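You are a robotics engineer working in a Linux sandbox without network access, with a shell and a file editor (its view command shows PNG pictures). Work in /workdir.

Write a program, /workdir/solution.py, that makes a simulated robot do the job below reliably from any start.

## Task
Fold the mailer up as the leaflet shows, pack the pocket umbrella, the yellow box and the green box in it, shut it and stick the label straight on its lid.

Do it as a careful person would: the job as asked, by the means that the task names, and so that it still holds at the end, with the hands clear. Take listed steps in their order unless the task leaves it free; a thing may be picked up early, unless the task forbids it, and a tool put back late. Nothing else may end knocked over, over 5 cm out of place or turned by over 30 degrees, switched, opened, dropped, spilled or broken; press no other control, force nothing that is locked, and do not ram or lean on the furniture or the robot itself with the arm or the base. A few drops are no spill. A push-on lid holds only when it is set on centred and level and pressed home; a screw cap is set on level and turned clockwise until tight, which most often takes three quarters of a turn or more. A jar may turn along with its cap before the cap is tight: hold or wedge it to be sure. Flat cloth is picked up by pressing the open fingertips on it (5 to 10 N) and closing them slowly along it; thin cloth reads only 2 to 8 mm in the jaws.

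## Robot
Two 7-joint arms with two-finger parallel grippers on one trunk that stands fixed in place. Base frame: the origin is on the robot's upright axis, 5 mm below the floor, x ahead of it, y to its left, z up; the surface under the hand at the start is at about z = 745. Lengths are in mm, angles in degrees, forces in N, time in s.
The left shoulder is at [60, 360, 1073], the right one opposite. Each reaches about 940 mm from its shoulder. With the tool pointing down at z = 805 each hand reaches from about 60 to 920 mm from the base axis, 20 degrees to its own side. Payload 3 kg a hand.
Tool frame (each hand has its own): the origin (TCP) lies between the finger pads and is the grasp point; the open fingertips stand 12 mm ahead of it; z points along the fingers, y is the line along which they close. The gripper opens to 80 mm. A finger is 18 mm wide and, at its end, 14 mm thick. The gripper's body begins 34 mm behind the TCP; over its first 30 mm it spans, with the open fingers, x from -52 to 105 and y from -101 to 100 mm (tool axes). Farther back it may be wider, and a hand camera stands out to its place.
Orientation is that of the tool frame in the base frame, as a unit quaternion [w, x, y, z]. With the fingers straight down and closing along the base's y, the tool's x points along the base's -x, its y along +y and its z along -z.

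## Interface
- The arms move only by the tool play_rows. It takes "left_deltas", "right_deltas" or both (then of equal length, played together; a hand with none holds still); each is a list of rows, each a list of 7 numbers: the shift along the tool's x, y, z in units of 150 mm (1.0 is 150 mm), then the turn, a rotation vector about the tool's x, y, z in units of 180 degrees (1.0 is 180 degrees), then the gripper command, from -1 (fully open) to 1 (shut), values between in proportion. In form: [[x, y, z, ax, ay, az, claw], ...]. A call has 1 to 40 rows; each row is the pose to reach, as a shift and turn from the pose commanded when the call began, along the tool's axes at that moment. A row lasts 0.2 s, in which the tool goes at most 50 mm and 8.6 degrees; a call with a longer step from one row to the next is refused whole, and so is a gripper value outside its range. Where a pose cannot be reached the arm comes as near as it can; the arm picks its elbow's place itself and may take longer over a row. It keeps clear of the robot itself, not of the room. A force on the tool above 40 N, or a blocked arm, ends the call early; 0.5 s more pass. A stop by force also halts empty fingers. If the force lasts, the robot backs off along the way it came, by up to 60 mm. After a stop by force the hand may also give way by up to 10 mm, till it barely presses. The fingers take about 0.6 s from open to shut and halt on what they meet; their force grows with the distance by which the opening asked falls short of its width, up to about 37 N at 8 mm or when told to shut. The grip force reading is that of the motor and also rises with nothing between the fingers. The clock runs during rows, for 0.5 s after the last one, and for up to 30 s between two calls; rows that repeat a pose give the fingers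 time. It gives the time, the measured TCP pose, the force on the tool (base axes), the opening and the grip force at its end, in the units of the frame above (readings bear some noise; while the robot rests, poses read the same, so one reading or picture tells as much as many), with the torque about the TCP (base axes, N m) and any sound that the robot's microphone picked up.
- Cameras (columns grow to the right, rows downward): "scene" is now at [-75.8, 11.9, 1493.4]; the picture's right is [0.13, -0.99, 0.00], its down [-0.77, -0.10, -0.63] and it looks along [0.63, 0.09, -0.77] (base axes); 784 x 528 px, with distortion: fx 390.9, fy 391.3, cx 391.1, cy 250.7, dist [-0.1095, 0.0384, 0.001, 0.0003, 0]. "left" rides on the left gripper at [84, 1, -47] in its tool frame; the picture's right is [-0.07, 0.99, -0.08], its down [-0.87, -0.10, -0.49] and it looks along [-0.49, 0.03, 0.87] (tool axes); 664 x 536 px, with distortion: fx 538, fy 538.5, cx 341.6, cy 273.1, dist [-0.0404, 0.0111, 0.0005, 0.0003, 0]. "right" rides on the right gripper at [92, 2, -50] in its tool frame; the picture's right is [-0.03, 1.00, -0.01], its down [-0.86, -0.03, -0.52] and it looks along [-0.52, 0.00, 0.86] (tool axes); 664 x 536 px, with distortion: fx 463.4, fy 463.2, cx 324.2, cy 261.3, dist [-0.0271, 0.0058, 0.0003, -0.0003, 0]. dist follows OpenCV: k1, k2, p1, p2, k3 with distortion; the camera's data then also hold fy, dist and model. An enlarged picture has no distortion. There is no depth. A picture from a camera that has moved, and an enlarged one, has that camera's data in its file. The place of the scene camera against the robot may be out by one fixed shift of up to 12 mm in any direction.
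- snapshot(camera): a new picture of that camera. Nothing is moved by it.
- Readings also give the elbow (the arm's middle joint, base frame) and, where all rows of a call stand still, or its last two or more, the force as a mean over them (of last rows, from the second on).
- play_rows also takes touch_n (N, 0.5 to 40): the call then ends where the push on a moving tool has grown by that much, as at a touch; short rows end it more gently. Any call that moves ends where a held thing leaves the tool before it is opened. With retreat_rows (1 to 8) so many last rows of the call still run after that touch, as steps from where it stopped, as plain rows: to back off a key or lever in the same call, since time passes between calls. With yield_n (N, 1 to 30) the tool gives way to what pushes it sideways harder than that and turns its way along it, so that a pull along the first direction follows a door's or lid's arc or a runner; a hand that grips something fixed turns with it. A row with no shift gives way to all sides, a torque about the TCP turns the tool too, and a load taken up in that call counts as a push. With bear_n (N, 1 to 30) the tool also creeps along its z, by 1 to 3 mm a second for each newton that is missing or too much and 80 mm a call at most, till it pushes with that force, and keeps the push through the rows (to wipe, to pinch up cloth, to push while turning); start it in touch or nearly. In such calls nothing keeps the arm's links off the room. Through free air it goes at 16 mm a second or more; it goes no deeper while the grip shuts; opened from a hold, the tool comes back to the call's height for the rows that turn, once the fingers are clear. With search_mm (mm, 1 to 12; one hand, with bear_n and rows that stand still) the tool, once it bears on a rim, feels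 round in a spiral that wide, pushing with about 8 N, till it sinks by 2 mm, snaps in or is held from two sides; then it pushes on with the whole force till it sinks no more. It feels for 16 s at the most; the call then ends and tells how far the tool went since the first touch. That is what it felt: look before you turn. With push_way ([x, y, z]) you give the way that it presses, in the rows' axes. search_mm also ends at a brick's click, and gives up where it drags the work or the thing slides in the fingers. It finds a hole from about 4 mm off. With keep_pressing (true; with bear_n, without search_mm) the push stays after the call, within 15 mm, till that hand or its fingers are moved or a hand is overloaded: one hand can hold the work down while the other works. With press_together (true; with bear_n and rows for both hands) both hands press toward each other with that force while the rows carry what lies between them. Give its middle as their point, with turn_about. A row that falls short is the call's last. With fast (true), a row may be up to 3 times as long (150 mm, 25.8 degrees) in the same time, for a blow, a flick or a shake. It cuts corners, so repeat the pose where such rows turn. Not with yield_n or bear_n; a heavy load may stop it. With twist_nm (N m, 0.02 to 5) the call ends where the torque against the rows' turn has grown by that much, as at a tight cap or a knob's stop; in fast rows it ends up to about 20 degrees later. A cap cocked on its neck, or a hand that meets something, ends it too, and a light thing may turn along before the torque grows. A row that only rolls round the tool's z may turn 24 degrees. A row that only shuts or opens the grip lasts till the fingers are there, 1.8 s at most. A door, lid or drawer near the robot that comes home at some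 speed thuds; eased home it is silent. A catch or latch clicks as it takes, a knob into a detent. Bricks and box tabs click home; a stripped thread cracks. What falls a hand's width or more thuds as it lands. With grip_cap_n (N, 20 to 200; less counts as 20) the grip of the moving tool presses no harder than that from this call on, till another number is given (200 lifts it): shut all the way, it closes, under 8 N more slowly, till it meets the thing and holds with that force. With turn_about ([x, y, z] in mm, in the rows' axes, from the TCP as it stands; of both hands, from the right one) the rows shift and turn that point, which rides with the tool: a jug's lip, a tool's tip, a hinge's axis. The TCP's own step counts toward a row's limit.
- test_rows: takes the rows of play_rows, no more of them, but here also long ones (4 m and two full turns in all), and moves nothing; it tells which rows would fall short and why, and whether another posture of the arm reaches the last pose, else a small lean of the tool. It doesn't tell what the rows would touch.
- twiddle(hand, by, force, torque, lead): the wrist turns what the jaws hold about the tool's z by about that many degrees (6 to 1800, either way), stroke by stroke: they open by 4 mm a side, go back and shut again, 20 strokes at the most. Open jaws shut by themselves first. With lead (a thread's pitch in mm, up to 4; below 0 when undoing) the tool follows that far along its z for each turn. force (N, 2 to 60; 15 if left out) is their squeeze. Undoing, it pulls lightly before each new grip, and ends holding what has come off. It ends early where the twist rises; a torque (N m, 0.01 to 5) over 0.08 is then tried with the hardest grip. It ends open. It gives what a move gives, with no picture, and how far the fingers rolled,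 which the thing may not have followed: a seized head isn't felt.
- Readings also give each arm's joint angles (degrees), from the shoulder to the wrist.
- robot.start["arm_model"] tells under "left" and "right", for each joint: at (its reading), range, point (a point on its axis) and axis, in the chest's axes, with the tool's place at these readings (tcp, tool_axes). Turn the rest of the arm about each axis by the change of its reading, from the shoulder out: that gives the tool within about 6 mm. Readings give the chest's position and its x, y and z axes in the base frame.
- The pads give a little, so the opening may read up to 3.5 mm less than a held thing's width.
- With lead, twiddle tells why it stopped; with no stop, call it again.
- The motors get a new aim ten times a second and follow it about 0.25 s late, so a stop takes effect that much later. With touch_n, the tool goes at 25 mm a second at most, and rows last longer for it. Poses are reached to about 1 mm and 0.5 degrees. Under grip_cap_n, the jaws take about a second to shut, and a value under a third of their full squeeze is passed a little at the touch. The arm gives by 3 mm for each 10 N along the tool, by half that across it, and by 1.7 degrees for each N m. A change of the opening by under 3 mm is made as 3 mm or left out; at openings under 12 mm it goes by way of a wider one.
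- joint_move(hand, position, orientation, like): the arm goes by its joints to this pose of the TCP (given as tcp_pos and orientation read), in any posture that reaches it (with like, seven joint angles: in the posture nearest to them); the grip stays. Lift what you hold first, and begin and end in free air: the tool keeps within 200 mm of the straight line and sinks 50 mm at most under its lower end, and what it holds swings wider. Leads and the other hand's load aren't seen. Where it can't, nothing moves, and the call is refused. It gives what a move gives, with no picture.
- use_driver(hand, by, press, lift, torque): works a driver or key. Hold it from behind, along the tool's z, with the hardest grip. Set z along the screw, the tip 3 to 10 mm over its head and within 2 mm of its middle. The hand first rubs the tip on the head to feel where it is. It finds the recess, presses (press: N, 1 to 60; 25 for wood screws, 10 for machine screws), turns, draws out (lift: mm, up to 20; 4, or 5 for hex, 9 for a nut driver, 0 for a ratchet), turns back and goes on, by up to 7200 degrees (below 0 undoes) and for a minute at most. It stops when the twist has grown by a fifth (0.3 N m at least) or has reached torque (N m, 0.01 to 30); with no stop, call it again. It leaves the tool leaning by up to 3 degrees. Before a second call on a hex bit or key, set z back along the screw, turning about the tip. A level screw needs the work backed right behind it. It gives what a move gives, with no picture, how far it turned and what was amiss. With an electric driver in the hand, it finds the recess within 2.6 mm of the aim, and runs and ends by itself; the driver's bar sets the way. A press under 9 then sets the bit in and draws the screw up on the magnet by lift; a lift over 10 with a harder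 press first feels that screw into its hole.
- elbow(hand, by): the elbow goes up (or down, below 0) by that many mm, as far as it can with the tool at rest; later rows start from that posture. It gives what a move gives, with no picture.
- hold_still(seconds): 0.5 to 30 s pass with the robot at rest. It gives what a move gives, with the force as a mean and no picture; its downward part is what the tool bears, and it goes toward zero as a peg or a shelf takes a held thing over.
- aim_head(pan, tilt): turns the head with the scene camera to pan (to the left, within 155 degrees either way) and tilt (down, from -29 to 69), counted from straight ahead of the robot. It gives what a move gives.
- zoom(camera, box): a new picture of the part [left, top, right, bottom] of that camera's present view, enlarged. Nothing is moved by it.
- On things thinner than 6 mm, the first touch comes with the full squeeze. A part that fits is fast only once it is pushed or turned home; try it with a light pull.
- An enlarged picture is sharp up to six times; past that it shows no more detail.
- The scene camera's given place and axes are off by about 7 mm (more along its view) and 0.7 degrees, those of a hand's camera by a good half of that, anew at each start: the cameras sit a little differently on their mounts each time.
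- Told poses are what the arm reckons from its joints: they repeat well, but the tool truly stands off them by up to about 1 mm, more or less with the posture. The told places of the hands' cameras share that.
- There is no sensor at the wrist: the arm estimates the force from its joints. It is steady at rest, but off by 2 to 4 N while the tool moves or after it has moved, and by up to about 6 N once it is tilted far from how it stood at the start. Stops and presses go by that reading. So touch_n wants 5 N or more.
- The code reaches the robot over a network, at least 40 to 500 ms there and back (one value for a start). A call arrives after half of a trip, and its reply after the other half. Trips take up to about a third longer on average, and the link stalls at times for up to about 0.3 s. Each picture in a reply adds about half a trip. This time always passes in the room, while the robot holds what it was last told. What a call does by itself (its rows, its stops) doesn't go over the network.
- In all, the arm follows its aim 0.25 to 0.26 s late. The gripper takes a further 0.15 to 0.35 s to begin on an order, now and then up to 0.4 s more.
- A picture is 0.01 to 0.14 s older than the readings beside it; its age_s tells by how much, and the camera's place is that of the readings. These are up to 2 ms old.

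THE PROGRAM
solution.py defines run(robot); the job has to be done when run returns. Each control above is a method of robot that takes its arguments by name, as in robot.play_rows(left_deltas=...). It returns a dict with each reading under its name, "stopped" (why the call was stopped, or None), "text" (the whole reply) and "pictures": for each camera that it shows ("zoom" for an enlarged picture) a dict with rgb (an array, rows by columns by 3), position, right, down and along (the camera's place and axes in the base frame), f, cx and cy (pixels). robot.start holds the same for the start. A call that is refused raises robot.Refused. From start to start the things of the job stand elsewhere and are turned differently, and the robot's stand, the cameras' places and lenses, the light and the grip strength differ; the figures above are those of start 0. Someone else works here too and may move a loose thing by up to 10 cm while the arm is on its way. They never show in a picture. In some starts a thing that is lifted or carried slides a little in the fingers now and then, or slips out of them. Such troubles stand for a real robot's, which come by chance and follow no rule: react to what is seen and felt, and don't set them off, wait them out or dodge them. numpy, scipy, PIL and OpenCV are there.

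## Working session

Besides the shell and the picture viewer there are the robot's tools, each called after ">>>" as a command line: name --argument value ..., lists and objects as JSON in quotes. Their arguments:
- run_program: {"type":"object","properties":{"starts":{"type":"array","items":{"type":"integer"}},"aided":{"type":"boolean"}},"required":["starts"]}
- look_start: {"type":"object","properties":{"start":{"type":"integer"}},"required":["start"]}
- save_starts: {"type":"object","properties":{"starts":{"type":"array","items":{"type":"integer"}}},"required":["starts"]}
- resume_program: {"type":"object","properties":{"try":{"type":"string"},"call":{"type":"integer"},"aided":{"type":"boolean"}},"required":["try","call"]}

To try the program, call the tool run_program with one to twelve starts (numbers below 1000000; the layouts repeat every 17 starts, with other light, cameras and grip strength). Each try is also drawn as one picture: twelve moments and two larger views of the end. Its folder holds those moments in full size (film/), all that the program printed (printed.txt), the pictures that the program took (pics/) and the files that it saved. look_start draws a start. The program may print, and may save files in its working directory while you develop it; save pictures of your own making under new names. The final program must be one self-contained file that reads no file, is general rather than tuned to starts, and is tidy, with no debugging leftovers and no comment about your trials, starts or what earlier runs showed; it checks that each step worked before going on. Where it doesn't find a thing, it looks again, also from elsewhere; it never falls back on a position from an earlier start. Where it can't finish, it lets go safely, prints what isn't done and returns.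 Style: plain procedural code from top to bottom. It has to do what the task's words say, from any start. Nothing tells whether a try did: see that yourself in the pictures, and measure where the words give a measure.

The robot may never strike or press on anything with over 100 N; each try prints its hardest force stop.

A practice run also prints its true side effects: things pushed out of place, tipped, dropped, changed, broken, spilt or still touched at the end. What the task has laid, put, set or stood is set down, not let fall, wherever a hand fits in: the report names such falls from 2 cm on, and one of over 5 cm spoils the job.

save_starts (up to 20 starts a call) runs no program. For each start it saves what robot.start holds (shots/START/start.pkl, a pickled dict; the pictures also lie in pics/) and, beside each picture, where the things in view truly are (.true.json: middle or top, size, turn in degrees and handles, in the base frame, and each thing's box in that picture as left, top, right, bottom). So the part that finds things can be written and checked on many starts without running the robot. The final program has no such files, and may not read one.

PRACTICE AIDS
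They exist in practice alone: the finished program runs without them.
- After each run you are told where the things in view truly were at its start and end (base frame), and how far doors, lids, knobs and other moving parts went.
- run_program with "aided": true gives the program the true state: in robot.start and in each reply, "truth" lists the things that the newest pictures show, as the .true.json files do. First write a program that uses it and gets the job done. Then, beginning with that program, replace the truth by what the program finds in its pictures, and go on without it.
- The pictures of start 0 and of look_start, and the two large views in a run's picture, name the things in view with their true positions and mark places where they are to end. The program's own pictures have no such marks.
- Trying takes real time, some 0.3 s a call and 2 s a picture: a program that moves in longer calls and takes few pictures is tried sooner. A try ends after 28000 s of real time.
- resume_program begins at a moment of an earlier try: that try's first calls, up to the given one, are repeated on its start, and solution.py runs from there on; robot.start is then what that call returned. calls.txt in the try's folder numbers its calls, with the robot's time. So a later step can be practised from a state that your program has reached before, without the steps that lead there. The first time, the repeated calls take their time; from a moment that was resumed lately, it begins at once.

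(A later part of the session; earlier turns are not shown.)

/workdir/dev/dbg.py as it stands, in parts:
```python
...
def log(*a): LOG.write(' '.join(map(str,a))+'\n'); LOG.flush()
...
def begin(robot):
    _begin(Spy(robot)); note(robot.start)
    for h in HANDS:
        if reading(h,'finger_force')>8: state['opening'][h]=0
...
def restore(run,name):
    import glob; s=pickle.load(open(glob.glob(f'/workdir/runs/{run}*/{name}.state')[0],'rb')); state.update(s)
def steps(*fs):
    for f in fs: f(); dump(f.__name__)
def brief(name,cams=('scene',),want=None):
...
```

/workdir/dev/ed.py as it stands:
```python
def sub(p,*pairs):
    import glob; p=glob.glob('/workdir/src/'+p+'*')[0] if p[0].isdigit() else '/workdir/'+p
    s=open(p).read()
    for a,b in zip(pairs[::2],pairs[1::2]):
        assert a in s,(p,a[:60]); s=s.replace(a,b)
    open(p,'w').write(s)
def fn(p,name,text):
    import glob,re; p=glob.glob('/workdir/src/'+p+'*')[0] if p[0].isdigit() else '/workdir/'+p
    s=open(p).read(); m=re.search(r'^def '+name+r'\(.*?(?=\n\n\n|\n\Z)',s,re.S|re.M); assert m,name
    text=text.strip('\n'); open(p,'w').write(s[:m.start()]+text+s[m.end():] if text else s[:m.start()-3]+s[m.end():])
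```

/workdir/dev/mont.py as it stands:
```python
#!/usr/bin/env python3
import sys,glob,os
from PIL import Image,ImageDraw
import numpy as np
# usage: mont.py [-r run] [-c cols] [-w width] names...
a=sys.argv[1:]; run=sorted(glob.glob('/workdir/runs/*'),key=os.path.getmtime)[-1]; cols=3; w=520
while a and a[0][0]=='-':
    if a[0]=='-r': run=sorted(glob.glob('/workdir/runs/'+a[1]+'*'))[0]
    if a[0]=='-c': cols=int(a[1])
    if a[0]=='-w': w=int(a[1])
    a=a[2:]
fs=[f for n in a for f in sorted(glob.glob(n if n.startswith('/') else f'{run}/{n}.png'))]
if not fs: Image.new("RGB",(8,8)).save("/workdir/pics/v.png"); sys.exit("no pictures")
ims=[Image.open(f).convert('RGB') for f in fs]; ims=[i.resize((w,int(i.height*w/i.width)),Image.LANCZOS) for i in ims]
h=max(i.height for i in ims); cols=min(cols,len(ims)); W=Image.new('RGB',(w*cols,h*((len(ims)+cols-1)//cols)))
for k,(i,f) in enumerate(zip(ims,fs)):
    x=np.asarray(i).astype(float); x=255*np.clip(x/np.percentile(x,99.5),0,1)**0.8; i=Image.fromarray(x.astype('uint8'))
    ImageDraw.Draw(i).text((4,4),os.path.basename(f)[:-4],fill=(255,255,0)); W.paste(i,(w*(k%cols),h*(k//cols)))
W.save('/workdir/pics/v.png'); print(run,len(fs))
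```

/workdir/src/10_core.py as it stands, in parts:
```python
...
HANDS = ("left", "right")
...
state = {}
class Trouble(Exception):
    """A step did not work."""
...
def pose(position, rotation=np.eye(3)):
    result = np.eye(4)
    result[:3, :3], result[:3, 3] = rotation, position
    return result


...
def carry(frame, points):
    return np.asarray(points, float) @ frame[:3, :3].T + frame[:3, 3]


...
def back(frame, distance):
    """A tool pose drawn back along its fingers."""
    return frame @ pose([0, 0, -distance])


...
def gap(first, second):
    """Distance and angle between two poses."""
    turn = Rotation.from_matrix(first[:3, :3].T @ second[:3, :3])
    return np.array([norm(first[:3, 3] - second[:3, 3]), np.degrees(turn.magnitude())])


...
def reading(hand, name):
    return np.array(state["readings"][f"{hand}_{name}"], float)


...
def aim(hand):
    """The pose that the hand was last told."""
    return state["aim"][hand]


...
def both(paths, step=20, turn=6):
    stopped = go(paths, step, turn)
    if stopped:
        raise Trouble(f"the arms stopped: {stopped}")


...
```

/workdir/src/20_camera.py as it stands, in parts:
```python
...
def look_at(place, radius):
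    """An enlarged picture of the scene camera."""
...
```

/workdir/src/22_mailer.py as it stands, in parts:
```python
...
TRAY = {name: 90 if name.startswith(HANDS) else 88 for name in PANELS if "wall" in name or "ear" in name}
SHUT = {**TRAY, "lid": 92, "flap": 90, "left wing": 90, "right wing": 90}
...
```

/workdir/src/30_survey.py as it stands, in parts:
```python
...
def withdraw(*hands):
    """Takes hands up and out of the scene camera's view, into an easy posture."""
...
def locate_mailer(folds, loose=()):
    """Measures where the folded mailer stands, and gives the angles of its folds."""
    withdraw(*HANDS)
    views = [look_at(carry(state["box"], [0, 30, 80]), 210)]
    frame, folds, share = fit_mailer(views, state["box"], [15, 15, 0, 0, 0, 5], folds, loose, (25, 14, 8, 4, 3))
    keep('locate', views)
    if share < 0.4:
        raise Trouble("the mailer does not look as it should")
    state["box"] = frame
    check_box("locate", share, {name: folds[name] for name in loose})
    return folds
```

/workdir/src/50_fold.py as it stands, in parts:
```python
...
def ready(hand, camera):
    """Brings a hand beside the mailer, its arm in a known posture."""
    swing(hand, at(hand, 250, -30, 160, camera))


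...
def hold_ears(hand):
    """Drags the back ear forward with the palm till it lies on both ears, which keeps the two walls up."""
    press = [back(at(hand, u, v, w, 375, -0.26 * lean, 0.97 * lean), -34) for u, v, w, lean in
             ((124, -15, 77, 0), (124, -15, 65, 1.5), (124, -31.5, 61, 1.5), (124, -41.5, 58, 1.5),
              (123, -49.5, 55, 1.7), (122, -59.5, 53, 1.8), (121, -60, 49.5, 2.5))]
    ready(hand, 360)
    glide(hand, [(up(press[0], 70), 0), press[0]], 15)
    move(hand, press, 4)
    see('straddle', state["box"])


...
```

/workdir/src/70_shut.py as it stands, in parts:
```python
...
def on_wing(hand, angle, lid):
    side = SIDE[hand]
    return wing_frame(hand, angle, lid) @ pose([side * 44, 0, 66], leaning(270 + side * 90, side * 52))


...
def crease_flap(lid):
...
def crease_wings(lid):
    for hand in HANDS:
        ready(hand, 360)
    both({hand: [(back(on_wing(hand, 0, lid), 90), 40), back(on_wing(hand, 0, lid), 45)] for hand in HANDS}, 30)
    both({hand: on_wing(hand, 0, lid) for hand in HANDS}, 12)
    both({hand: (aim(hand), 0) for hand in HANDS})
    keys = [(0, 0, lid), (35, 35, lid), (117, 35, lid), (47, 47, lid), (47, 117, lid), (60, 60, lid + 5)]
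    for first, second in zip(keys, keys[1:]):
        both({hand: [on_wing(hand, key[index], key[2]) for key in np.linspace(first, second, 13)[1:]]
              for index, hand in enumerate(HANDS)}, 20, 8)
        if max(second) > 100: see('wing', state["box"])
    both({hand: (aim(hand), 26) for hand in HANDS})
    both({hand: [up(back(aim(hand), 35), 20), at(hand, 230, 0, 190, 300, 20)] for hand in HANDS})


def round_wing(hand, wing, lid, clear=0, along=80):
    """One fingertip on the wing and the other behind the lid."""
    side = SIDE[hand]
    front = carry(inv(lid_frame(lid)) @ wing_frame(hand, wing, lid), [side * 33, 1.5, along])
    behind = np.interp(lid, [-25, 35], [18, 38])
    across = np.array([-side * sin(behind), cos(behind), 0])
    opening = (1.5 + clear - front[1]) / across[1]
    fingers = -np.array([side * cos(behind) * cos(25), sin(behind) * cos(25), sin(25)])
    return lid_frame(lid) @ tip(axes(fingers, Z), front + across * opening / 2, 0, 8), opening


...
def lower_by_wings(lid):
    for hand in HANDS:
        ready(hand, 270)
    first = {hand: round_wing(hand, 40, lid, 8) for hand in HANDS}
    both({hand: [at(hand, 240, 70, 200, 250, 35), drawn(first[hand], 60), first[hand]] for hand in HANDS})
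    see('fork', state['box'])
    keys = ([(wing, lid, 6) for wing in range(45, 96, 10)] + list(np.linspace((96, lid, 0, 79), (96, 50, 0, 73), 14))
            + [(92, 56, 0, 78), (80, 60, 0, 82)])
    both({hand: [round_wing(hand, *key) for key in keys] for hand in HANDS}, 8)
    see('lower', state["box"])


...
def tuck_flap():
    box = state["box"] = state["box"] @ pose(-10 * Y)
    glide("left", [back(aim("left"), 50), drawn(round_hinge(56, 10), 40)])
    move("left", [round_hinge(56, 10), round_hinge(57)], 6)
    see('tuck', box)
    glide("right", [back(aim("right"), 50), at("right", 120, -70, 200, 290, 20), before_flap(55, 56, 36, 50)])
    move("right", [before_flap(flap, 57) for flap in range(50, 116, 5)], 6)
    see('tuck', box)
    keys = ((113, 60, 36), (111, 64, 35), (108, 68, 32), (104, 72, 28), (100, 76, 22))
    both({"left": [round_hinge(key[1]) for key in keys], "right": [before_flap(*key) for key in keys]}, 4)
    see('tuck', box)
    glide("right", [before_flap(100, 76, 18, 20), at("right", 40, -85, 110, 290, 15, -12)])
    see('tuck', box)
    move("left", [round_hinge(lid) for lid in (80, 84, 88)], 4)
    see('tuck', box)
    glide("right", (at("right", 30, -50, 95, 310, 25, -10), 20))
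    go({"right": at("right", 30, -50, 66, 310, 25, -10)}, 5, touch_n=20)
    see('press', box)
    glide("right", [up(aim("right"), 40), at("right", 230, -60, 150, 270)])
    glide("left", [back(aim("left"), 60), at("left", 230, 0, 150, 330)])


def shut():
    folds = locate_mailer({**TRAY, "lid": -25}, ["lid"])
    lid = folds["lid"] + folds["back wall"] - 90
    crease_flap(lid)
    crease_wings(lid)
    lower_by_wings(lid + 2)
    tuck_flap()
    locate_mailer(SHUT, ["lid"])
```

>>> run_program --starts '[0,1]' --aided true

```text
start 0: the program ran to its end; ended at 370 s after 172 calls; force stops 0; side effects: um box left inner is still touched; um box right front ear is still touched; um box right back ear is still touched; picture: runs/093_start0/film.png
truly, at the start (base frame, mm): mailer middle [448.0, 7.0, 746.0], turned -98.0 degrees; pocket umbrella middle [624.0, 366.0, 758.0], turned 28.0 degrees; mailer inside top [452.0, 7.0, 748.0], turned -98.0 degrees; yellow box middle [503.0, -313.0, 757.0], turned -140.0 degrees; green box middle [476.0, 403.0, 757.0], turned 157.0 degrees; label middle [656.0, -280.0, 820.0], turned -130.0 degrees; mailer right back ear middle [520.0, -131.0, 746.0], turned to 0.0 degrees (shut 90.0, open 0.0); label feeder middle [685.0, -305.0, 782.0], turned -130.0 degrees; mailer right lid wing middle [612.0, -129.0, 746.0], turned to 0.0 degrees (shut 90.0, open 0.0); mailer right inner wall middle [422.0, -188.0, 746.0], turned to 0.0 degrees (shut 90.0, open 0.0); mailer right wall top middle [426.0, -156.0, 746.0], turned to 0.0 degrees (shut 90.0, open 0.0); mailer right outer wall middle [430.0, -124.0, 746.0], turned to 0.0 degrees (shut 90.0, open 0.0); mailer left inner wall middle [474.0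, 202.0, 746.0], turned to 0.0 degrees (shut 90.0, open 0.0); mailer left wall top middle [469.0, 171.0, 746.0], turned to 0.0 degrees (shut 90.0, open 0.0); mailer left outer wall middle [465.0, 139.0, 746.0], turned to 0.0 degrees (shut 90.0, open 0.0); mailer back wall middle [538.0, -5.0, 746.0], turned to -0.0 degrees (shut 90.0, open 0.0)
truly, at the end (base frame, mm): mailer middle [532.0, 67.0, 747.0], turned -90.0 degrees; pocket umbrella middle [642.0, 406.0, 758.0], turned 28.0 degrees; mailer inside top [536.0, 67.0, 748.0], turned -90.0 degrees; yellow box middle [499.0, -421.0, 757.0], turned -141.0 degrees; green box middle [495.0, 499.0, 757.0], turned 156.0 degrees; label middle [656.0, -280.0, 820.0], turned -130.0 degrees; mailer left outer wall middle [531.0, 170.0, 776.0], turned to 89.7 degrees (shut 90.0, open 0.0); mailer left inner wall middle [531.0, 162.0, 779.0], turned to 107.8 degrees (shut 90.0, open 0.0); mailer right front ear middle [497.0, -35.0, 776.0], turned to 86.9 degrees (shut 90.0, open 0.0); mailer left wall top middle [531.0, 167.0, 806.0], turned to 67.6 degrees (shut 90.0, open 0.0); mailer right outer wall middle [533.0, -66.0, 747.0], turned to 0.5 degrees (shut 90.0, open 0.0); mailer right wall top middle [533.0, -98.0, 747.0], turned to 1.1 degrees (shut 90.0, open 0.0); mailer right inner wall middle [533.0, -130.0, 748.0], turned to 0.5 degrees (shut 90.0, open 0.0); mailer front wall middle [469.0, 66.0, 775.0], turned to 87.2 degrees (shut 90.0, open 0.0); mailer back wall middle [597.0, 67.0, 775.0], turned to 83.1 degrees (shut 90.0, open 0.0); mailer lid middle [608.0, 67.0, 864.0], turned to -0.4 degrees (shut 90.0, open 0.0)
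truly, parts that move: mailer right back ear turns from 90 (shut) to 0 (open) degrees: 0 at the start, 0 to 152.8 on the way, 84.2 at the end; mailer right lid wing turns from 90 (shut) to 0 (open) degrees: 0 at the start, 0 to 0.2 on the way, 0.2 at the end; mailer right inner wall turns from 90 (shut) to 0 (open) degrees: 0 at the start, 0 to 0.5 on the way, 0.5 at the end; mailer right wall top turns from 90 (shut) to 0 (open) degrees: 0 at the start, 0 to 4.3 on the way, 1.1 at the end; mailer right outer wall turns from 90 (shut) to 0 (open) degrees: 0 at the start, 0 to 2.4 on the way, 0.5 at the end; mailer left inner wall turns from 90 (shut) to 0 (open) degrees: 0 at the start, 0 to 112.4 on the way, 107.8 at the end; mailer left wall top turns from 90 (shut) to 0 (open) degrees: 0 at the start, 0 to 70 on the way, 67.6 at the end; mailer left outer wall turns from 90 (shut) to 0 (open) degrees: 0 at the start, 0 to 90.7 on the way, 89.7 at the end

start 1: the program ran to its end; ended at 396 s after 169 calls; force stops 1, the hardest at 40 N; side effects: um box left inner is still touched; um box right front ear is still touched; picture: runs/093_start1/film.png
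truly, at the start (base frame, mm): mailer middle [443.0, -82.0, 743.0], turned -105.0 degrees; pocket umbrella middle [644.0, 210.0, 754.0], turned -65.0 degrees; mailer inside top [447.0, -83.0, 744.0], turned -105.0 degrees; yellow box middle [668.0, 362.0, 752.0], turned -12.0 degrees; green box middle [361.0, -380.0, 753.0], turned -114.0 degrees; label middle [652.0, -321.0, 816.0], turned -101.0 degrees; mailer right back ear middle [496.0, -228.0, 743.0], turned to 0.0 degrees (shut 90.0, open 0.0); mailer right lid wing middle [588.0, -239.0, 743.0], turned to 0.0 degrees (shut 90.0, open 0.0); mailer right inner wall middle [391.0, -271.0, 743.0], turned to 0.0 degrees (shut 90.0, open 0.0); label feeder middle [689.0, -328.0, 779.0], turned -101.0 degrees; mailer right wall top middle [400.0, -241.0, 743.0], turned to 0.0 degrees (shut 90.0, open 0.0); mailer right outer wall middle [408.0, -210.0, 743.0], turned to 0.0 degrees (shut 90.0, open 0.0); mailer left inner wall middle [495.0, 108.0, 743.0], turned to 0.0 degrees (shut 90.0, open 0.0); mailer left wall top middle [487.0, 77.0, 743.0], turned to 0.0 degrees (shut 90.0, open 0.0); mailer left outer wall middle [478.0, 46.0, 743.0], turned to 0.0 degrees (shut 90.0, open 0.0); mailer left back ear middle [563.0, 17.0, 743.0], turned to 0.0 degrees (shut 90.0, open 0.0)
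truly, at the end (base frame, mm): mailer middle [525.0, 37.0, 743.0], turned -90.0 degrees; pocket umbrella middle [808.0, 374.0, 754.0], turned -65.0 degrees; mailer inside top [529.0, 37.0, 744.0], turned -90.0 degrees; yellow box middle [668.0, 362.0, 752.0], turned -12.0 degrees; green box middle [361.0, -380.0, 753.0], turned -114.0 degrees; label middle [652.0, -321.0, 816.0], turned -101.0 degrees; mailer left outer wall middle [525.0, 140.0, 772.0], turned to 89.8 degrees (shut 90.0, open 0.0); mailer left inner wall middle [525.0, 131.0, 776.0], turned to 112.3 degrees (shut 90.0, open 0.0); mailer right front ear middle [487.0, -65.0, 774.0], turned to 87.6 degrees (shut 90.0, open 0.0); mailer left wall top middle [525.0, 137.0, 802.0], turned to 61.7 degrees (shut 90.0, open 0.0); mailer left back ear middle [563.0, 137.0, 774.0], turned to 89.5 degrees (shut 90.0, open 0.0); mailer right outer wall middle [525.0, -96.0, 743.0], turned to 0.1 degrees (shut 90.0, open 0.0); mailer right wall top middle [525.0, -128.0, 743.0], turned to 1.0 degrees (shut 90.0, open 0.0); mailer right inner wall middle [525.0, -160.0, 744.0], turned to 0.4 degrees (shut 90.0, open 0.0); mailer right back ear middle [563.0, -67.0, 774.0], turned to 81.7 degrees (shut 90.0, open 0.0); mailer front wall middle [460.0, 36.0, 771.0], turned to 82.7 degrees (shut 90.0, open 0.0)
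truly, parts that move: mailer right back ear turns from 90 (shut) to 0 (open) degrees: 0 at the start, 0 to 151.4 on the way, 81.7 at the end; mailer right lid wing turns from 90 (shut) to 0 (open) degrees: 0 at the start, 0 to 0.4 on the way, 0.4 at the end; mailer right inner wall turns from 90 (shut) to 0 (open) degrees: 0 at the start, 0 to 0.4 on the way, 0.4 at the end; mailer right wall top turns from 90 (shut) to 0 (open) degrees: 0 at the start, 0 to 4.5 on the way, 1 at the end; mailer right outer wall turns from 90 (shut) to 0 (open) degrees: 0 at the start, 0 to 2.4 on the way, 0.1 at the end; mailer left inner wall turns from 90 (shut) to 0 (open) degrees: 0 at the start, 0 to 119 on the way, 112.3 at the end; mailer left wall top turns from 90 (shut) to 0 (open) degrees: 0 at the start, 0 to 69.7 on the way, 61.7 at the end; mailer left outer wall turns from 90 (shut) to 0 (open) degrees: 0 at the start, 0 to 91.8 on the way, 89.8 at the end
```

```bash
cd /workdir; T=22 dev/lg
```

```text
/workdir/runs/093_start0
#30 cal [449.   7. -98.] 0 err [ 0.2  1.   0.5 -0. ]
[39 survey] #71 pocket err [ 4.2 -3.9] -0.5 [-5.5 -5.8 -0.3]
[81 clear_room] #86 blank [449.   6. -98.] 0.84 err [ 0.4  1.1  0.5 -0. ]
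#98 blank [450.  66. -97.] 0.91 err [ 0.7  2.   0.5 -0.5]
[98 turn_blank] [113 raise_walls] #150 pic 02straddle b=81.0 f=87.5 H1L=28.4 beR=84.2 ('at', [1, 2, 1], 0)
EXC Trouble('the tabs did not click') [('run', 1578), ('steps', 1567), ('fold_left_side', 1199), ('lock_side', 1180)]
#172 pic 03exc b=83.1 f=87.2 H3L=107.8 H2L=67.6 beR=84.2 ('at', [0, 3, 0], 0)
/workdir/runs/093_start1
#30 cal [ 444.  -82. -106.] 0 err [-0.4  1.   0.7 -0.6]
[39 survey] [53 clear_room] #57 blank [ 444.  -82. -106.] 0.86 err [-0.4  1.1  0.7 -0.6]
#69 blank [ 447.  -74. -105.] 0.86 err [-0.2  0.5  0.7 -0.3]
#81 blank [ 455.   33. -101.] 0.8 err [ 0.4  1.6  0.7 -0.5]
#93 blank [ 456.   67. -100.] 0.8 err [-0.3  1.5  0.7 -0.6]
[93 turn_blank] [110 raise_walls] #147 pic 01straddle f=87.3 beL=79.7 H1L=32.4 beR=85.5 feR=86.4 ('at', [2, 2, 0], 0)
 #163 lock_side l e[1.1 0.3] F[1 1 1] g9.2[ 54  30 -22 133  31  21   4] stopped in row 1 (right hand): force at 40 N (the  
EXC Trouble('the tabs did not click') [('run', 1578), ('steps', 1567), ('fold_left_side', 1199), ('lock_side', 1180)]
#169 pic 02exc f=82.7 H3L=112.2 H2L=61.7 beR=81.7 feR=87.6 ('at', [-2, 2, 0], 0)
```

```bash
cd /workdir; python3 - <<'E'
exec(open('/workdir/dev/ed.py').read())
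sub('50','''((124, -15, 77, 0), (124, -15, 65, 1.5), (124, -31.5, 61, 1.5), (124, -41.5, 58, 1.5),
              (123, -49.5, 55, 1.7), (122, -59.5, 53, 1.8), (121, -60, 49.5, 2.5))]''','''((124, -2, 77, 0), (124, -2, 65, 1.5), (124, -19, 61.5, 1.5), (124, -30, 58, 1.5),
              (123, -40, 55, 1.7), (122, -52, 53.5, 1.8), (122, -60, 53.5, 1.8), (121, -60, 49.5, 2.5))]''')
E
cat >> dev/dbg.py <<'E'
ALL='survey clear_room turn_blank raise_walls fold_left_side fold_right_side pack shut peel_label lay_label press_label'.split()
def resume(robot,run,name,**k):
    begin(robot); a=state['aim'],state['opening']; restore(run,name); DBG.update(verbose=False,late=1); DBG.update(k)
    if max(gap(aim(h),a[0][h])[0] for h in HANDS)>12: state['aim'],state['opening']=a
def rest(name,last=None): steps(*[globals()[n] for n in ALL[ALL.index(name)+1:ALL.index(last)+1 if last else None]])
E
cat > dev/e32.py <<'E'
def run(robot):
    resume(robot,'093_start0','raise_walls',n=113,skip=('ramp','slid','ears','roll','rock','shut','lock','wing','tuck')); rest('raise_walls')
E
dev/mk e32; cat dev/e30.py
```

```text
def run(robot):
    begin(robot); DBG['verbose']=False; state['box']=pose([450,0,745]); withdraw('left','right'); R=state['robot']
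    def tb():
        note(R.snapshot(camera='scene')); return true_box()
    M=tb(); H={}
    for hand in HANDS:
        T=M@tip(leaning(270),np.array([SIDE[hand]*255,0,0]))
        glide(hand,[(up(T,100),0),up(T,14)]); feel(hand,T); H[hand]=measured(hand)[2,3]-T[2,3]; move(hand,up(aim(hand),40)); log(hand,H[hand],M[2,3])
    for cam,half in ((270,13.8),(180,9),(225,16)):
      for step in (5,15):
        out=[]
        for i,d in enumerate((1.2,1.7,2.2,2.6)):
            hand=HANDS[i%2]; s=SIDE[hand]
            P=lambda u,w:M@tip(leaning(270+s*(cam-270)),np.array([s*(224.5+half+u),0,H[hand]+w]))
            glide(hand,P(6,20)); move(hand,[P(6,6),P(6,d)],4); a=measured(hand)[2,3]-P(0,0)[2,3]
            st=_go({hand:P(-14,d)},step); go({hand:up(aim(hand),30)},10)
            N=tb(); out.append(f"{a:.1f}:{flat_numbers(inv(M)@N)[0]:.0f}"+(' STOP' if st else '')); M=N
        log(cam,step,out)
```

>>> resume_program --try "093_start0" --call 113 --aided true

```text
start 0: the program ran to its end; ended at 751 s after 223 calls; force stops 0; side effects: none; picture: runs/094_start0/film.png
truly, at the start (base frame, mm): mailer middle [448.0, 7.0, 746.0], turned -98.0 degrees; pocket umbrella middle [624.0, 366.0, 758.0], turned 28.0 degrees; mailer inside top [452.0, 7.0, 748.0], turned -98.0 degrees; yellow box middle [503.0, -313.0, 757.0], turned -140.0 degrees; green box middle [476.0, 403.0, 757.0], turned 157.0 degrees; label middle [656.0, -280.0, 820.0], turned -130.0 degrees; mailer right back ear middle [520.0, -131.0, 746.0], turned to 0.0 degrees (shut 90.0, open 0.0); label feeder middle [685.0, -305.0, 782.0], turned -130.0 degrees; mailer right lid wing middle [612.0, -129.0, 746.0], turned to 0.0 degrees (shut 90.0, open 0.0); mailer right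 inner wall middle [422.0, -188.0, 746.0], turned to 0.0 degrees (shut 90.0, open 0.0); mailer right wall top middle [426.0, -156.0, 746.0], turned to 0.0 degrees (shut 90.0, open 0.0); mailer right outer wall middle [430.0, -124.0, 746.0], turned to 0.0 degrees (shut 90.0, open 0.0); mailer left inner wall middle [474.0, 202.0, 746.0], turned to 0.0 degrees (shut 90.0, open 0.0); mailer left wall top middle [469.0, 171.0, 746.0], turned to 0.0 degrees (shut 90.0, open 0.0); mailer left outer wall middle [465.0, 139.0, 746.0], turned to 0.0 degrees (shut 90.0, open 0.0); mailer back wall middle [538.0, -5.0, 746.0], turned to -0.0 degrees (shut 90.0, open 0.0)
truly, at the end (base frame, mm): mailer middle [441.0, -1.0, 746.0], turned -48.0 degrees; pocket umbrella middle [456.0, 27.0, 761.0], turned -45.0 degrees; mailer inside top [444.0, 1.0, 748.0], turned -48.0 degrees; yellow box middle [386.0, 10.0, 760.0], turned -53.0 degrees; green box middle [450.0, -65.0, 760.0], turned -47.0 degrees; label middle [656.0, -280.0, 820.0], turned -130.0 degrees; mailer left lid wing middle [400.0, 102.0, 864.0], turned to 54.2 degrees (shut 90.0, open 0.0); label feeder middle [685.0, -305.0, 782.0], turned -130.0 degrees
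truly, parts that move: mailer right back ear turns from 90 (shut) to 0 (open) degrees: 0 at the start, 0 to 153.2 on the way, 89.5 at the end; mailer right lid wing turns from 90 (shut) to 0 (open) degrees: 0 at the start, -0.6 to 117.8 on the way, 47 at the end; mailer right inner wall turns from 90 (shut) to 0 (open) degrees: 0 at the start, 0 to 106.1 on the way, 90.3 at the end; mailer right wall top turns from 90 (shut) to 0 (open) degrees: 0 at the start, 0 to 99.4 on the way, 89 at the end; mailer right outer wall turns from 90 (shut) to 0 (open) degrees: 0 at the start, 0 to 90.5 on the way, 89.5 at the end; mailer left inner wall turns from 90 (shut) to 0 (open) degrees: 0 at the start, 0 to 107.1 on the way, 90.2 at the end; mailer left wall top turns from 90 (shut) to 0 (open) degrees: 0 at the start, 0 to 99.4 on the way, 89.1 at the end; mailer left outer wall turns from 90 (shut) to 0 (open) degrees: 0 at the start, 0 to 90.5 on the way, 89.5 at the end
```

```bash
cd /workdir; dev/lg
```

```text
/workdir/runs/094_start0
#150 pic 01straddle f=88.0 beL=79.4 feL=82.0 H1L=21.7 beR=87.8 ('at', [0, -1, 0], 0)
 #165 lock_side l e[8.9 0.5] F[-4  6 25] g9.2  ['heard: click, click']
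[171 fold_left_side] #177 pic 02door f=88.0 feR=81.6 ('at', [-3, 0, 1], 0)
#185 pic 03door feR=82.2 H1R=32.8 ('at', [-3, 1, 1], 0)
 #197 lock_side r e[8.5 0.3] F[-3  0 20] g9.2  ['heard: click, click']
[207 fold_right_side] #211 locate [506.  21. -90.] 0.77 err [ 1.7  1.8  0.5 -0.7] lid=2/-0.2
#219 pocket err [ 5.  -3.5] -0.6 [-5.4 -5.6 -0.6]
#229 pic 06umb b=84.7 f=87.9 lid=-47.9 ('at', [0, 2, -1], 0)
#238 pic 07umb  ('at', [1, 1, 0], 0)
  items pocket [-10.  23.  16.] y3 t0 yellow [441.  -8.  12.] y-51 t0 green  [-479.  -12.   12.] y66 t0
#242 locate [509.  19. -91.] 0.76 err [ 1.2  1.8  0.5 -0.8] lid=-21/-23.1
#258 pic 09box lid=-23.1 ('at', [-1, -2, 1], 0)
  items pocket [-10.  23.  16.] y3 t0 yellow [-44. -28.  15.] y-1 t0 green  [-479.  -12.   12.] y66 t0
#261 locate [509.  19. -91.] 0.75 err [ 1.   1.7  0.5 -0.8] lid=-21/-23.1
#277 pic 11box lid=-23.1 ('at', [-1, -2, 1], 0)
  items pocket [-10.  23.  16.] y3 t0 yellow [-45. -28.  15.] y-1 t0 green  [ 45. -31.  15.] y0 t0
  items pocket [-10.  23.  16.] y3 t0 yellow [-45. -28.  15.] y-1 t0 green  [ 45. -31.  15.] y0 t0
[280 pack] #283 locate [509.  19. -91.] 0.76 err [ 1.1  1.9  0.5 -0.8] lid=-21/-23.1
#314 pic 14fork wL=59.0 lid=-17.2 wR=60.5 flap=56.7 ('at', [2, -1, 1], 0)
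#316 pic 15lower wL=76.5 lid=9.9 wR=77.9 ('at', [1, -63, 0], 0)
#328 pic 16press b=91.3 lid=12.3 wR=46.9 flap=160.7 ('at', [16, -56, 37], 0)
EXC Trouble('the mailer does not look as it should') [('run', 1582), ('rest', 1580), ('steps', 1567), ('shut', 1398), ('locate_mailer', 721)]
#335 pic 18exc wL=54.2 ('at', [21, -58, 43], 0)
```

```bash
cd /workdir; python3 dev/mont.py -c 3 -w 500 '1[2-8]*'; grep -c . runs/094_start0/calls.txt; sed -n 276,284p runs/094_start0/calls.txt
```

```text
/workdir/runs/094_start0 7
336
276 594.4 s play_rows
277 599.3 s play_rows
278 599.6 s zoom
279 602.4 s play_rows
280 602.8 s snapshot
281 605.3 s play_rows
282 606.6 s play_rows
283 610.4 s joint_move
284 610.7 s zoom
```

View /workdir/pics/v.png

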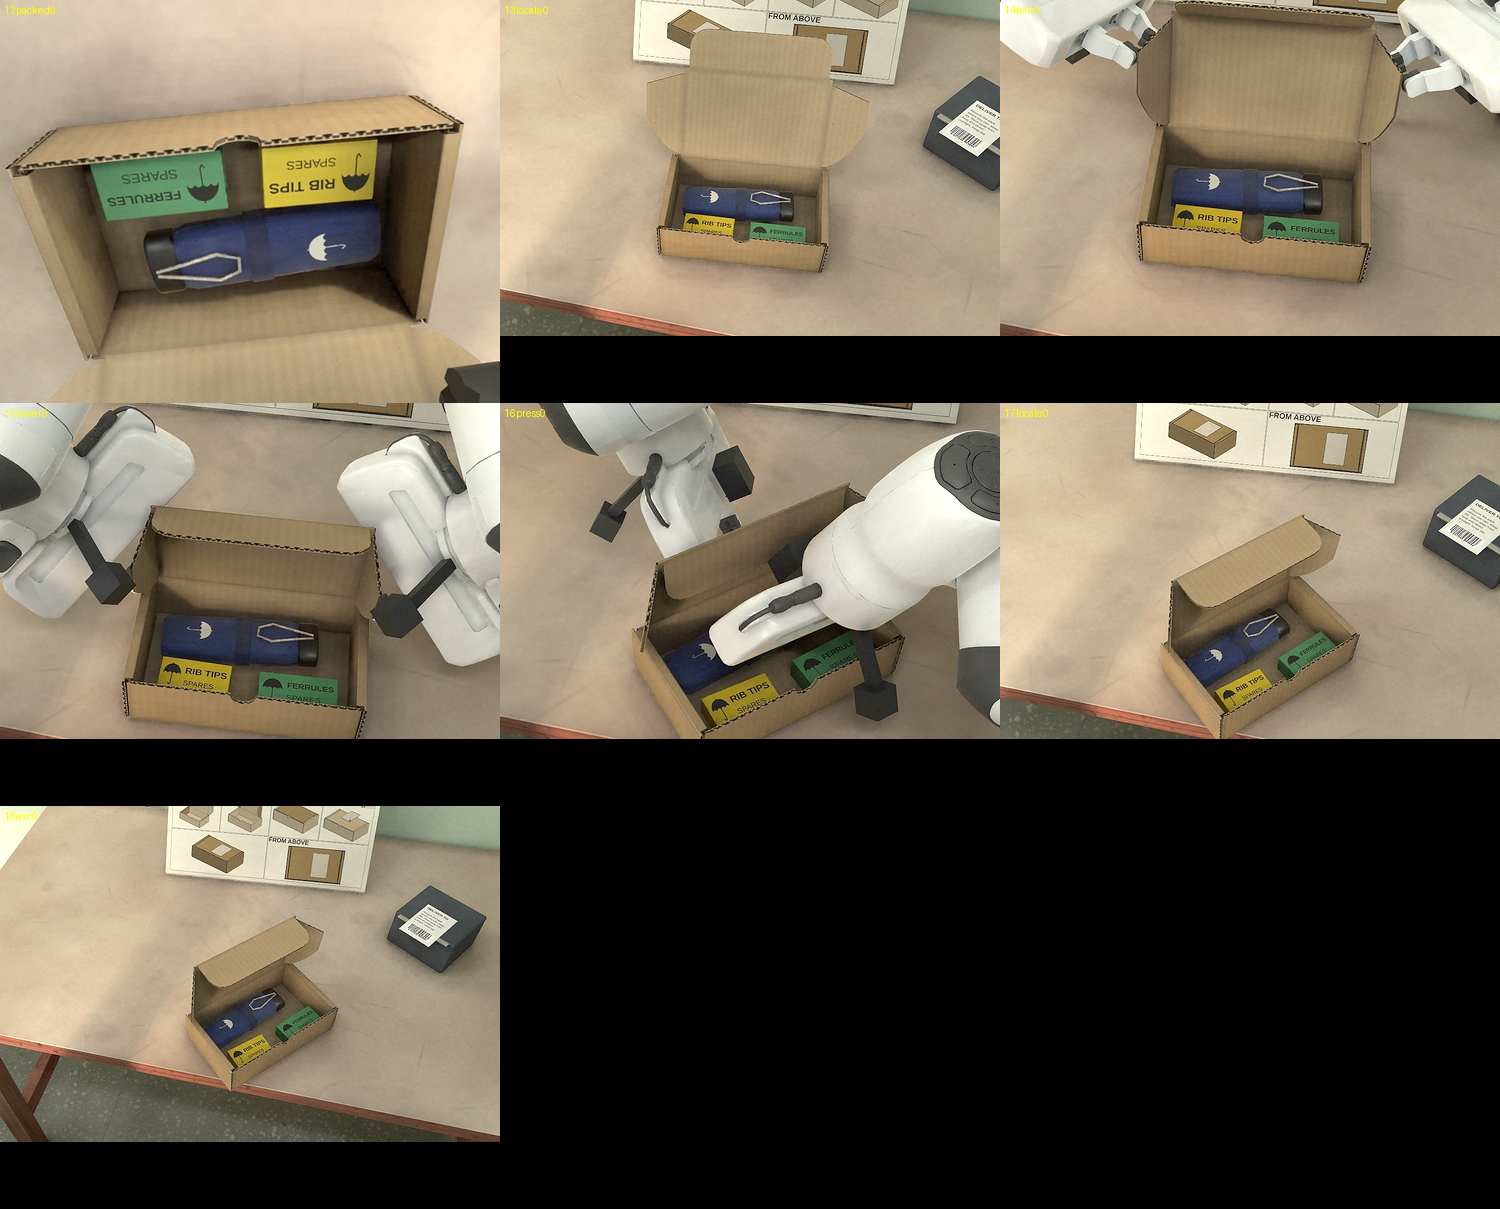

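```bash
cd /workdir; sed -i "s/DBG.update(verbose=False,late=1); DBG.update(k)/DBG.update(verbose=False,late=1); DBG.update(k); DBG['n']+=1/" dev/dbg.py
cat > dev/e33.py <<'E'
def run(robot):
    resume(robot,'094_start0','pack',n=281,skip=('wing',)); W='b lid wL wR flap'
    folds = locate_mailer({**TRAY, "lid": -25}, ["lid"]); lid = folds["lid"] + folds["back wall"] - 90
    crease_flap(lid)
    for hand in HANDS: ready(hand, 360)
    both({hand: [(back(on_wing(hand, 0, lid), 90), 40), back(on_wing(hand, 0, lid), 45)] for hand in HANDS}, 30)
    both({hand: on_wing(hand, 0, lid) for hand in HANDS}, 12)
    J=lambda o: both({hand: (aim(hand), o) for hand in HANDS})
    def to(a,b): both({hand: [on_wing(hand,0,l) for l in np.linspace(a,b,10)] for hand in HANDS}); brief(f'to {b}',want=W)
    DBG['q']=1
    for peak,mid in((40,15),(48,18),(-8,12),(-20,5)):
        J(0); to(lid,peak); log([reading(h,'joint angles').astype(int) for h in HANDS]); to(peak,mid); lid=mid; J(70); brief('free',want=W)
E
dev/mk e33
```

```text
(no output)
```

>>> resume_program --try "094_start0" --call 281 --aided true

```text
start 0: the program ran to its end; ended at 716 s after 51 calls; force stops 0; side effects: none; picture: runs/095_start0/film.png
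truly, at the start (base frame, mm): mailer middle [448.0, 7.0, 746.0], turned -98.0 degrees; pocket umbrella middle [624.0, 366.0, 758.0], turned 28.0 degrees; mailer inside top [452.0, 7.0, 748.0], turned -98.0 degrees; yellow box middle [503.0, -313.0, 757.0], turned -140.0 degrees; green box middle [476.0, 403.0, 757.0], turned 157.0 degrees; label middle [656.0, -280.0, 820.0], turned -130.0 degrees; mailer right back ear middle [520.0, -131.0, 746.0], turned to 0.0 degrees (shut 90.0, open 0.0); label feeder middle [685.0, -305.0, 782.0], turned -130.0 degrees; mailer right lid wing middle [612.0, -129.0, 746.0], turned to 0.0 degrees (shut 90.0, open 0.0); mailer right inner wall middle [422.0, -188.0, 746.0], turned to 0.0 degrees (shut 90.0, open 0.0); mailer right wall top middle [426.0, -156.0, 746.0], turned to 0.0 degrees (shut 90.0, open 0.0); mailer right outer wall middle [430.0, -124.0, 746.0], turned to 0.0 degrees (shut 90.0, open 0.0); mailer left inner wall middle [474.0, 202.0, 746.0], turned to 0.0 degrees (shut 90.0, open 0.0); mailer left wall top middle [469.0, 171.0, 746.0], turned to 0.0 degrees (shut 90.0, open 0.0); mailer left outer wall middle [465.0, 139.0, 746.0], turned to 0.0 degrees (shut 90.0, open 0.0); mailer back wall middle [538.0, -5.0, 746.0], turned to -0.0 degrees (shut 90.0, open 0.0)
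truly, at the end (base frame, mm): mailer middle [508.0, 23.0, 746.0], turned -91.0 degrees; pocket umbrella middle [531.0, 32.0, 761.0], turned -87.0 degrees; mailer inside top [512.0, 23.0, 748.0], turned -91.0 degrees; yellow box middle [479.0, 68.0, 760.0], turned -92.0 degrees; green box middle [475.0, -22.0, 760.0], turned -91.0 degrees; label middle [656.0, -280.0, 820.0], turned -130.0 degrees; mailer left lid wing middle [569.0, 135.0, 866.0], turned to -0.0 degrees (shut 90.0, open 0.0); mailer right lid wing middle [565.0, -92.0, 866.0], turned to -0.3 degrees (shut 90.0, open 0.0); mailer left wall top middle [510.0, 123.0, 805.0], turned to 89.6 degrees (shut 90.0, open 0.0); mailer right wall top middle [506.0, -77.0, 805.0], turned to 89.7 degrees (shut 90.0, open 0.0); mailer left back ear middle [544.0, 122.0, 774.0], turned to 89.5 degrees (shut 90.0, open 0.0); mailer left outer wall middle [510.0, 126.0, 776.0], turned to 89.5 degrees (shut 90.0, open 0.0); mailer right outer wall middle [506.0, -81.0, 776.0], turned to 89.5 degrees (shut 90.0, open 0.0); mailer left inner wall middle [510.0, 119.0, 776.0], turned to 89.7 degrees (shut 90.0, open 0.0); mailer right inner wall middle [507.0, -74.0, 776.0], turned to 89.6 degrees (shut 90.0, open 0.0); mailer lid middle [567.0, 22.0, 864.0], turned to 3.2 degrees (shut 90.0, open 0.0)
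truly, parts that move: mailer right back ear turns from 90 (shut) to 0 (open) degrees: 0 at the start, 0 to 153.2 on the way, 89.5 at the end; mailer right lid wing turns from 90 (shut) to 0 (open) degrees: 0 at the start, -1 to 0.2 on the way, -0.3 at the end; mailer right inner wall turns from 90 (shut) to 0 (open) degrees: 0 at the start, 0 to 106.1 on the way, 89.6 at the end; mailer right wall top turns from 90 (shut) to 0 (open) degrees: 0 at the start, 0 to 99.4 on the way, 89.7 at the end; mailer right outer wall turns from 90 (shut) to 0 (open) degrees: 0 at the start, 0 to 90.5 on the way, 89.5 at the end; mailer left inner wall turns from 90 (shut) to 0 (open) degrees: 0 at the start, 0 to 107.1 on the way, 89.7 at the end; mailer left wall top turns from 90 (shut) to 0 (open) degrees: 0 at the start, 0 to 99.4 on the way, 89.6 at the end; mailer left outer wall turns from 90 (shut) to 0 (open) degrees: 0 at the start, 0 to 90.5 on the way, 89.5 at the end
```

```bash
cd /workdir; dev/lg
```

```text
/workdir/runs/095_start0
#285 locate [509.  19. -91.] 0.76 err [ 1.1  1.8  0.5 -0.8] lid=-21/-23.1
#307 to 40 wL=0.5 wR=-0.4 l[ 4 -2  2] r[0 0 0] [-3  2  0]
[array([   0,   17,   13,  141,  116,   46, -206]), array([   6,   17,   12,  140,  123,   44, -208])]
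#309 to 15 wL=0.9 wR=-0.3 l[ 1 -1  3] r[-3 -2 -2] [-3  2  0]
#311 free wL=0.9 wR=-0.4 l[ 1 -1 -1] r[ 0 -1 -2] [-3  2  0]
#314 to 48 wL=0.4 wR=-0.3 l[3 0 3] r[-1 -2  0] [-3  3  0]
[array([ -66,   80,   66,  152,    0,  -24, -151]), array([  69,   26,  -48,  145,  136,   66, -206])]
#316 to 18 wL=1.6 wR=-1.0 l[2 0 4] r[ 0 -1  0] [-4  3  0]
#318 free wL=1.4 wR=-0.6 l[ 1 -2  0] r[ 1 -1  0] [-4  2  0]
#321 to -8 wL=0.5 wR=-0.6 l[2 0 6] r[-1 -1  3] [-4  1  0]
[array([ -50,   47,   62,  127,   22,   32, -103]), array([  55,   33,  -45,  121,   88,   74, -132])]
#323 to 12 wL=0.5 wR=-0.2 l[2 0 6] r[-1  1  2] [-4  1  0]
#325 free wL=0.4 wR=-0.1 l[2 0 0] r[0 0 0] [-4  1  0]
#328 to -20 wL=0.2 wR=-0.1 l[-1  1  6] r[ 2 -1 -1] [-4  0  0]
[array([-45,  48,  57, 118,  20,  44, -92]), array([  50,   39,  -44,  113,   84,   83, -119])]
#330 to 5 wL=-0.1 wR=-0.3 l[ 0 -1  5] r[ 1 -1 -2] [-4 -1  0]
#332 free wL=-0.0 wR=-0.3 l[1 0 0] r[ 0 -1 -1] [-4 -1  0]
```

```bash
cd /workdir; python3 - <<'E'
exec(open('/workdir/dev/ed.py').read())
sub('30','''    withdraw(*HANDS)
    views = [look_at(carry(state["box"], [0, 30, 80]), 210)]''','''    views = [look_at(carry(state["box"], [0, 30, 80]), 210)]''','if share < 0.4:\n        raise Trouble("the mailer does','if share < 0.3:\n        raise Trouble("the mailer does')
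sub('60','''        locate_mailer({**TRAY''','''        withdraw(*HANDS)
        locate_mailer({**TRAY''')
sub('70','[(0, 0, lid), (35, 35, lid), (117, 35, lid), (47, 47, lid), (47, 117, lid), (60, 60, lid + 5)]',
 '[(0, 0, lid), (0, 0, 30), (0, 0, 5), (35, 35, -19), (119, 35, -19), (47, 47, -19), (47, 119, -19), (60, 60, 3)]',
 'clear=0, along=80','clear=0, along=88','np.linspace((96, lid, 0, 79), (96, 50, 0, 73), 14)','np.linspace((96, lid, 0, 87), (96, 50, 0, 82), 10)','(92, 56, 0, 78), (80, 60, 0, 82)','(92, 54, 0, 82), (80, 56, 0, 82)',
 '''    box = state["box"] = state["box"] @ pose(-10 * Y)
''','''    locate_mailer({**SHUT, "lid": 55, "flap": 57}, ["lid", "flap"])
    box = state["box"]
''','''    folds = locate_mailer({**TRAY, "lid": -25}''','''    withdraw(*HANDS)
    folds = locate_mailer({**TRAY, "lid": -25}''','lower_by_wings(lid + 2)','lower_by_wings(3)','''    locate_mailer(SHUT''','''    withdraw(*HANDS)
    locate_mailer(SHUT''')
E
cat > dev/e32.py <<'E'
def run(robot):
    resume(robot,'094_start0','pack',n=281,skip=('wing',)); rest('pack')
E
dev/mk e32
```

```text
(no output)
```

>>> resume_program --try "094_start0" --call 281 --aided true

```text
start 0: the program ran to its end; ended at 873 s after 120 calls; force stops 0; side effects: none; picture: runs/096_start0/film.png
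truly, at the start (base frame, mm): mailer middle [448.0, 7.0, 746.0], turned -98.0 degrees; pocket umbrella middle [624.0, 366.0, 758.0], turned 28.0 degrees; mailer inside top [452.0, 7.0, 748.0], turned -98.0 degrees; yellow box middle [503.0, -313.0, 757.0], turned -140.0 degrees; green box middle [476.0, 403.0, 757.0], turned 157.0 degrees; label middle [656.0, -280.0, 820.0], turned -130.0 degrees; mailer right back ear middle [520.0, -131.0, 746.0], turned to 0.0 degrees (shut 90.0, open 0.0); label feeder middle [685.0, -305.0, 782.0], turned -130.0 degrees; mailer right lid wing middle [612.0, -129.0, 746.0], turned to 0.0 degrees (shut 90.0, open 0.0); mailer right inner wall middle [422.0, -188.0, 746.0], turned to 0.0 degrees (shut 90.0, open 0.0); mailer right wall top middle [426.0, -156.0, 746.0], turned to 0.0 degrees (shut 90.0, open 0.0); mailer right outer wall middle [430.0, -124.0, 746.0], turned to 0.0 degrees (shut 90.0, open 0.0); mailer left inner wall middle [474.0, 202.0, 746.0], turned to 0.0 degrees (shut 90.0, open 0.0); mailer left wall top middle [469.0, 171.0, 746.0], turned to 0.0 degrees (shut 90.0, open 0.0); mailer left outer wall middle [465.0, 139.0, 746.0], turned to 0.0 degrees (shut 90.0, open 0.0); mailer back wall middle [538.0, -5.0, 746.0], turned to -0.0 degrees (shut 90.0, open 0.0)
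truly, at the end (base frame, mm): mailer middle [502.0, 17.0, 746.0], turned -91.0 degrees; label middle [499.0, -10.0, 804.0], turned -90.0 degrees; mailer left wall top middle [503.0, 118.0, 805.0], turned to 89.3 degrees (shut 90.0, open 0.0); label feeder middle [685.0, -305.0, 782.0], turned -130.0 degrees
truly, parts that move: mailer right back ear turns from 90 (shut) to 0 (open) degrees: 0 at the start, 0 to 0 on the way, 0 at the end; mailer right lid wing turns from 90 (shut) to 0 (open) degrees: 0 at the start, 0 to 119.8 on the way, 88.9 at the end; mailer right inner wall turns from 90 (shut) to 0 (open) degrees: 0 at the start, 0 to 90.1 on the way, 90.1 at the end; mailer right wall top turns from 90 (shut) to 0 (open) degrees: 0 at the start, 0 to 89.2 on the way, 89.2 at the end; mailer right outer wall turns from 90 (shut) to 0 (open) degrees: 0 at the start, 0 to 89.5 on the way, 89.5 at the end; mailer left inner wall turns from 90 (shut) to 0 (open) degrees: 0 at the start, 0 to 90 on the way, 90 at the end; mailer left wall top turns from 90 (shut) to 0 (open) degrees: 0 at the start, 0 to 89.3 on the way, 89.3 at the end; mailer left outer wall turns from 90 (shut) to 0 (open) degrees: 0 at the start, 0 to 89.5 on the way, 89.5 at the end
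```

```bash
cd /workdir; dev/lg; python3 dev/mont.py -c 4 -w 390 '[0-9]*'
```

```text
/workdir/runs/096_start0
#285 locate [509.  19. -91.] 0.74 err [ 1.1  1.8  0.5 -0.8] lid=-21/-23.1
#319 pic 02fork wL=58.0 lid=3.4 wR=62.1 ('at', [0, 1, 2], 0)
#321 pic 03lower wL=87.8 wR=87.8 ('at', [0, -8, 1], 0)
#322 locate [503.  18. -91.] 0.62 err [ 1.4  1.8  0.5 -0.5] lid=46/3.4 flap=-1/54.9
#325 pic 05tuck b=91.3 wL=87.8 lid=49.8 wR=87.8 ('at', [1, -8, 1], 0)
#328 pic 06tuck b=91.3 wL=87.8 lid=52.6 flap=120.5 ('at', [1, -3, 0], 0)
#330 pic 07tuck b=91.3 wL=88.4 lid=72.7 flap=106.4 ('at', [0, -1, 0], 0)
#332 pic 08tuck b=91.3 wL=88.4 lid=72.8 wR=88.4 flap=101.4 ('at', [0, -1, 0], 0)
#334 pic 09tuck b=91.3 wL=88.8 lid=85.2 flap=94.1 ('at', [0, -1, 0], 0)
#337 pic 10press b=91.1 wL=88.9 lid=91.1 flap=88.4 ('at', [0, -1, 0], 0)
#343 locate [503.  16. -91.] 0.69 err [ 1.5  1.9  0.5 -0.2] lid=134/91.1
[343 shut] #349 label on box [295.2 160.2  75.  -39. ] 0 [819.0, 821.0] 0.65 err [ 0.3  5.  -3.1 -0.8]
[354 peel_label] #359 label on box [23.1 -3.6 91.   0. ] 42 [813.0, 860.0]
[367 lay_label] #368 label on box [28.  -2.5 59.   1. ] 2 [802.0, 806.0] 0.96 err [-0.5  2.1  1.5 -2.4]
#398 label on box [27.  -2.5 59.   1. ] 2 [802.0, 806.0]
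[401 press_label] 
/workdir/runs/096_start0 17
```

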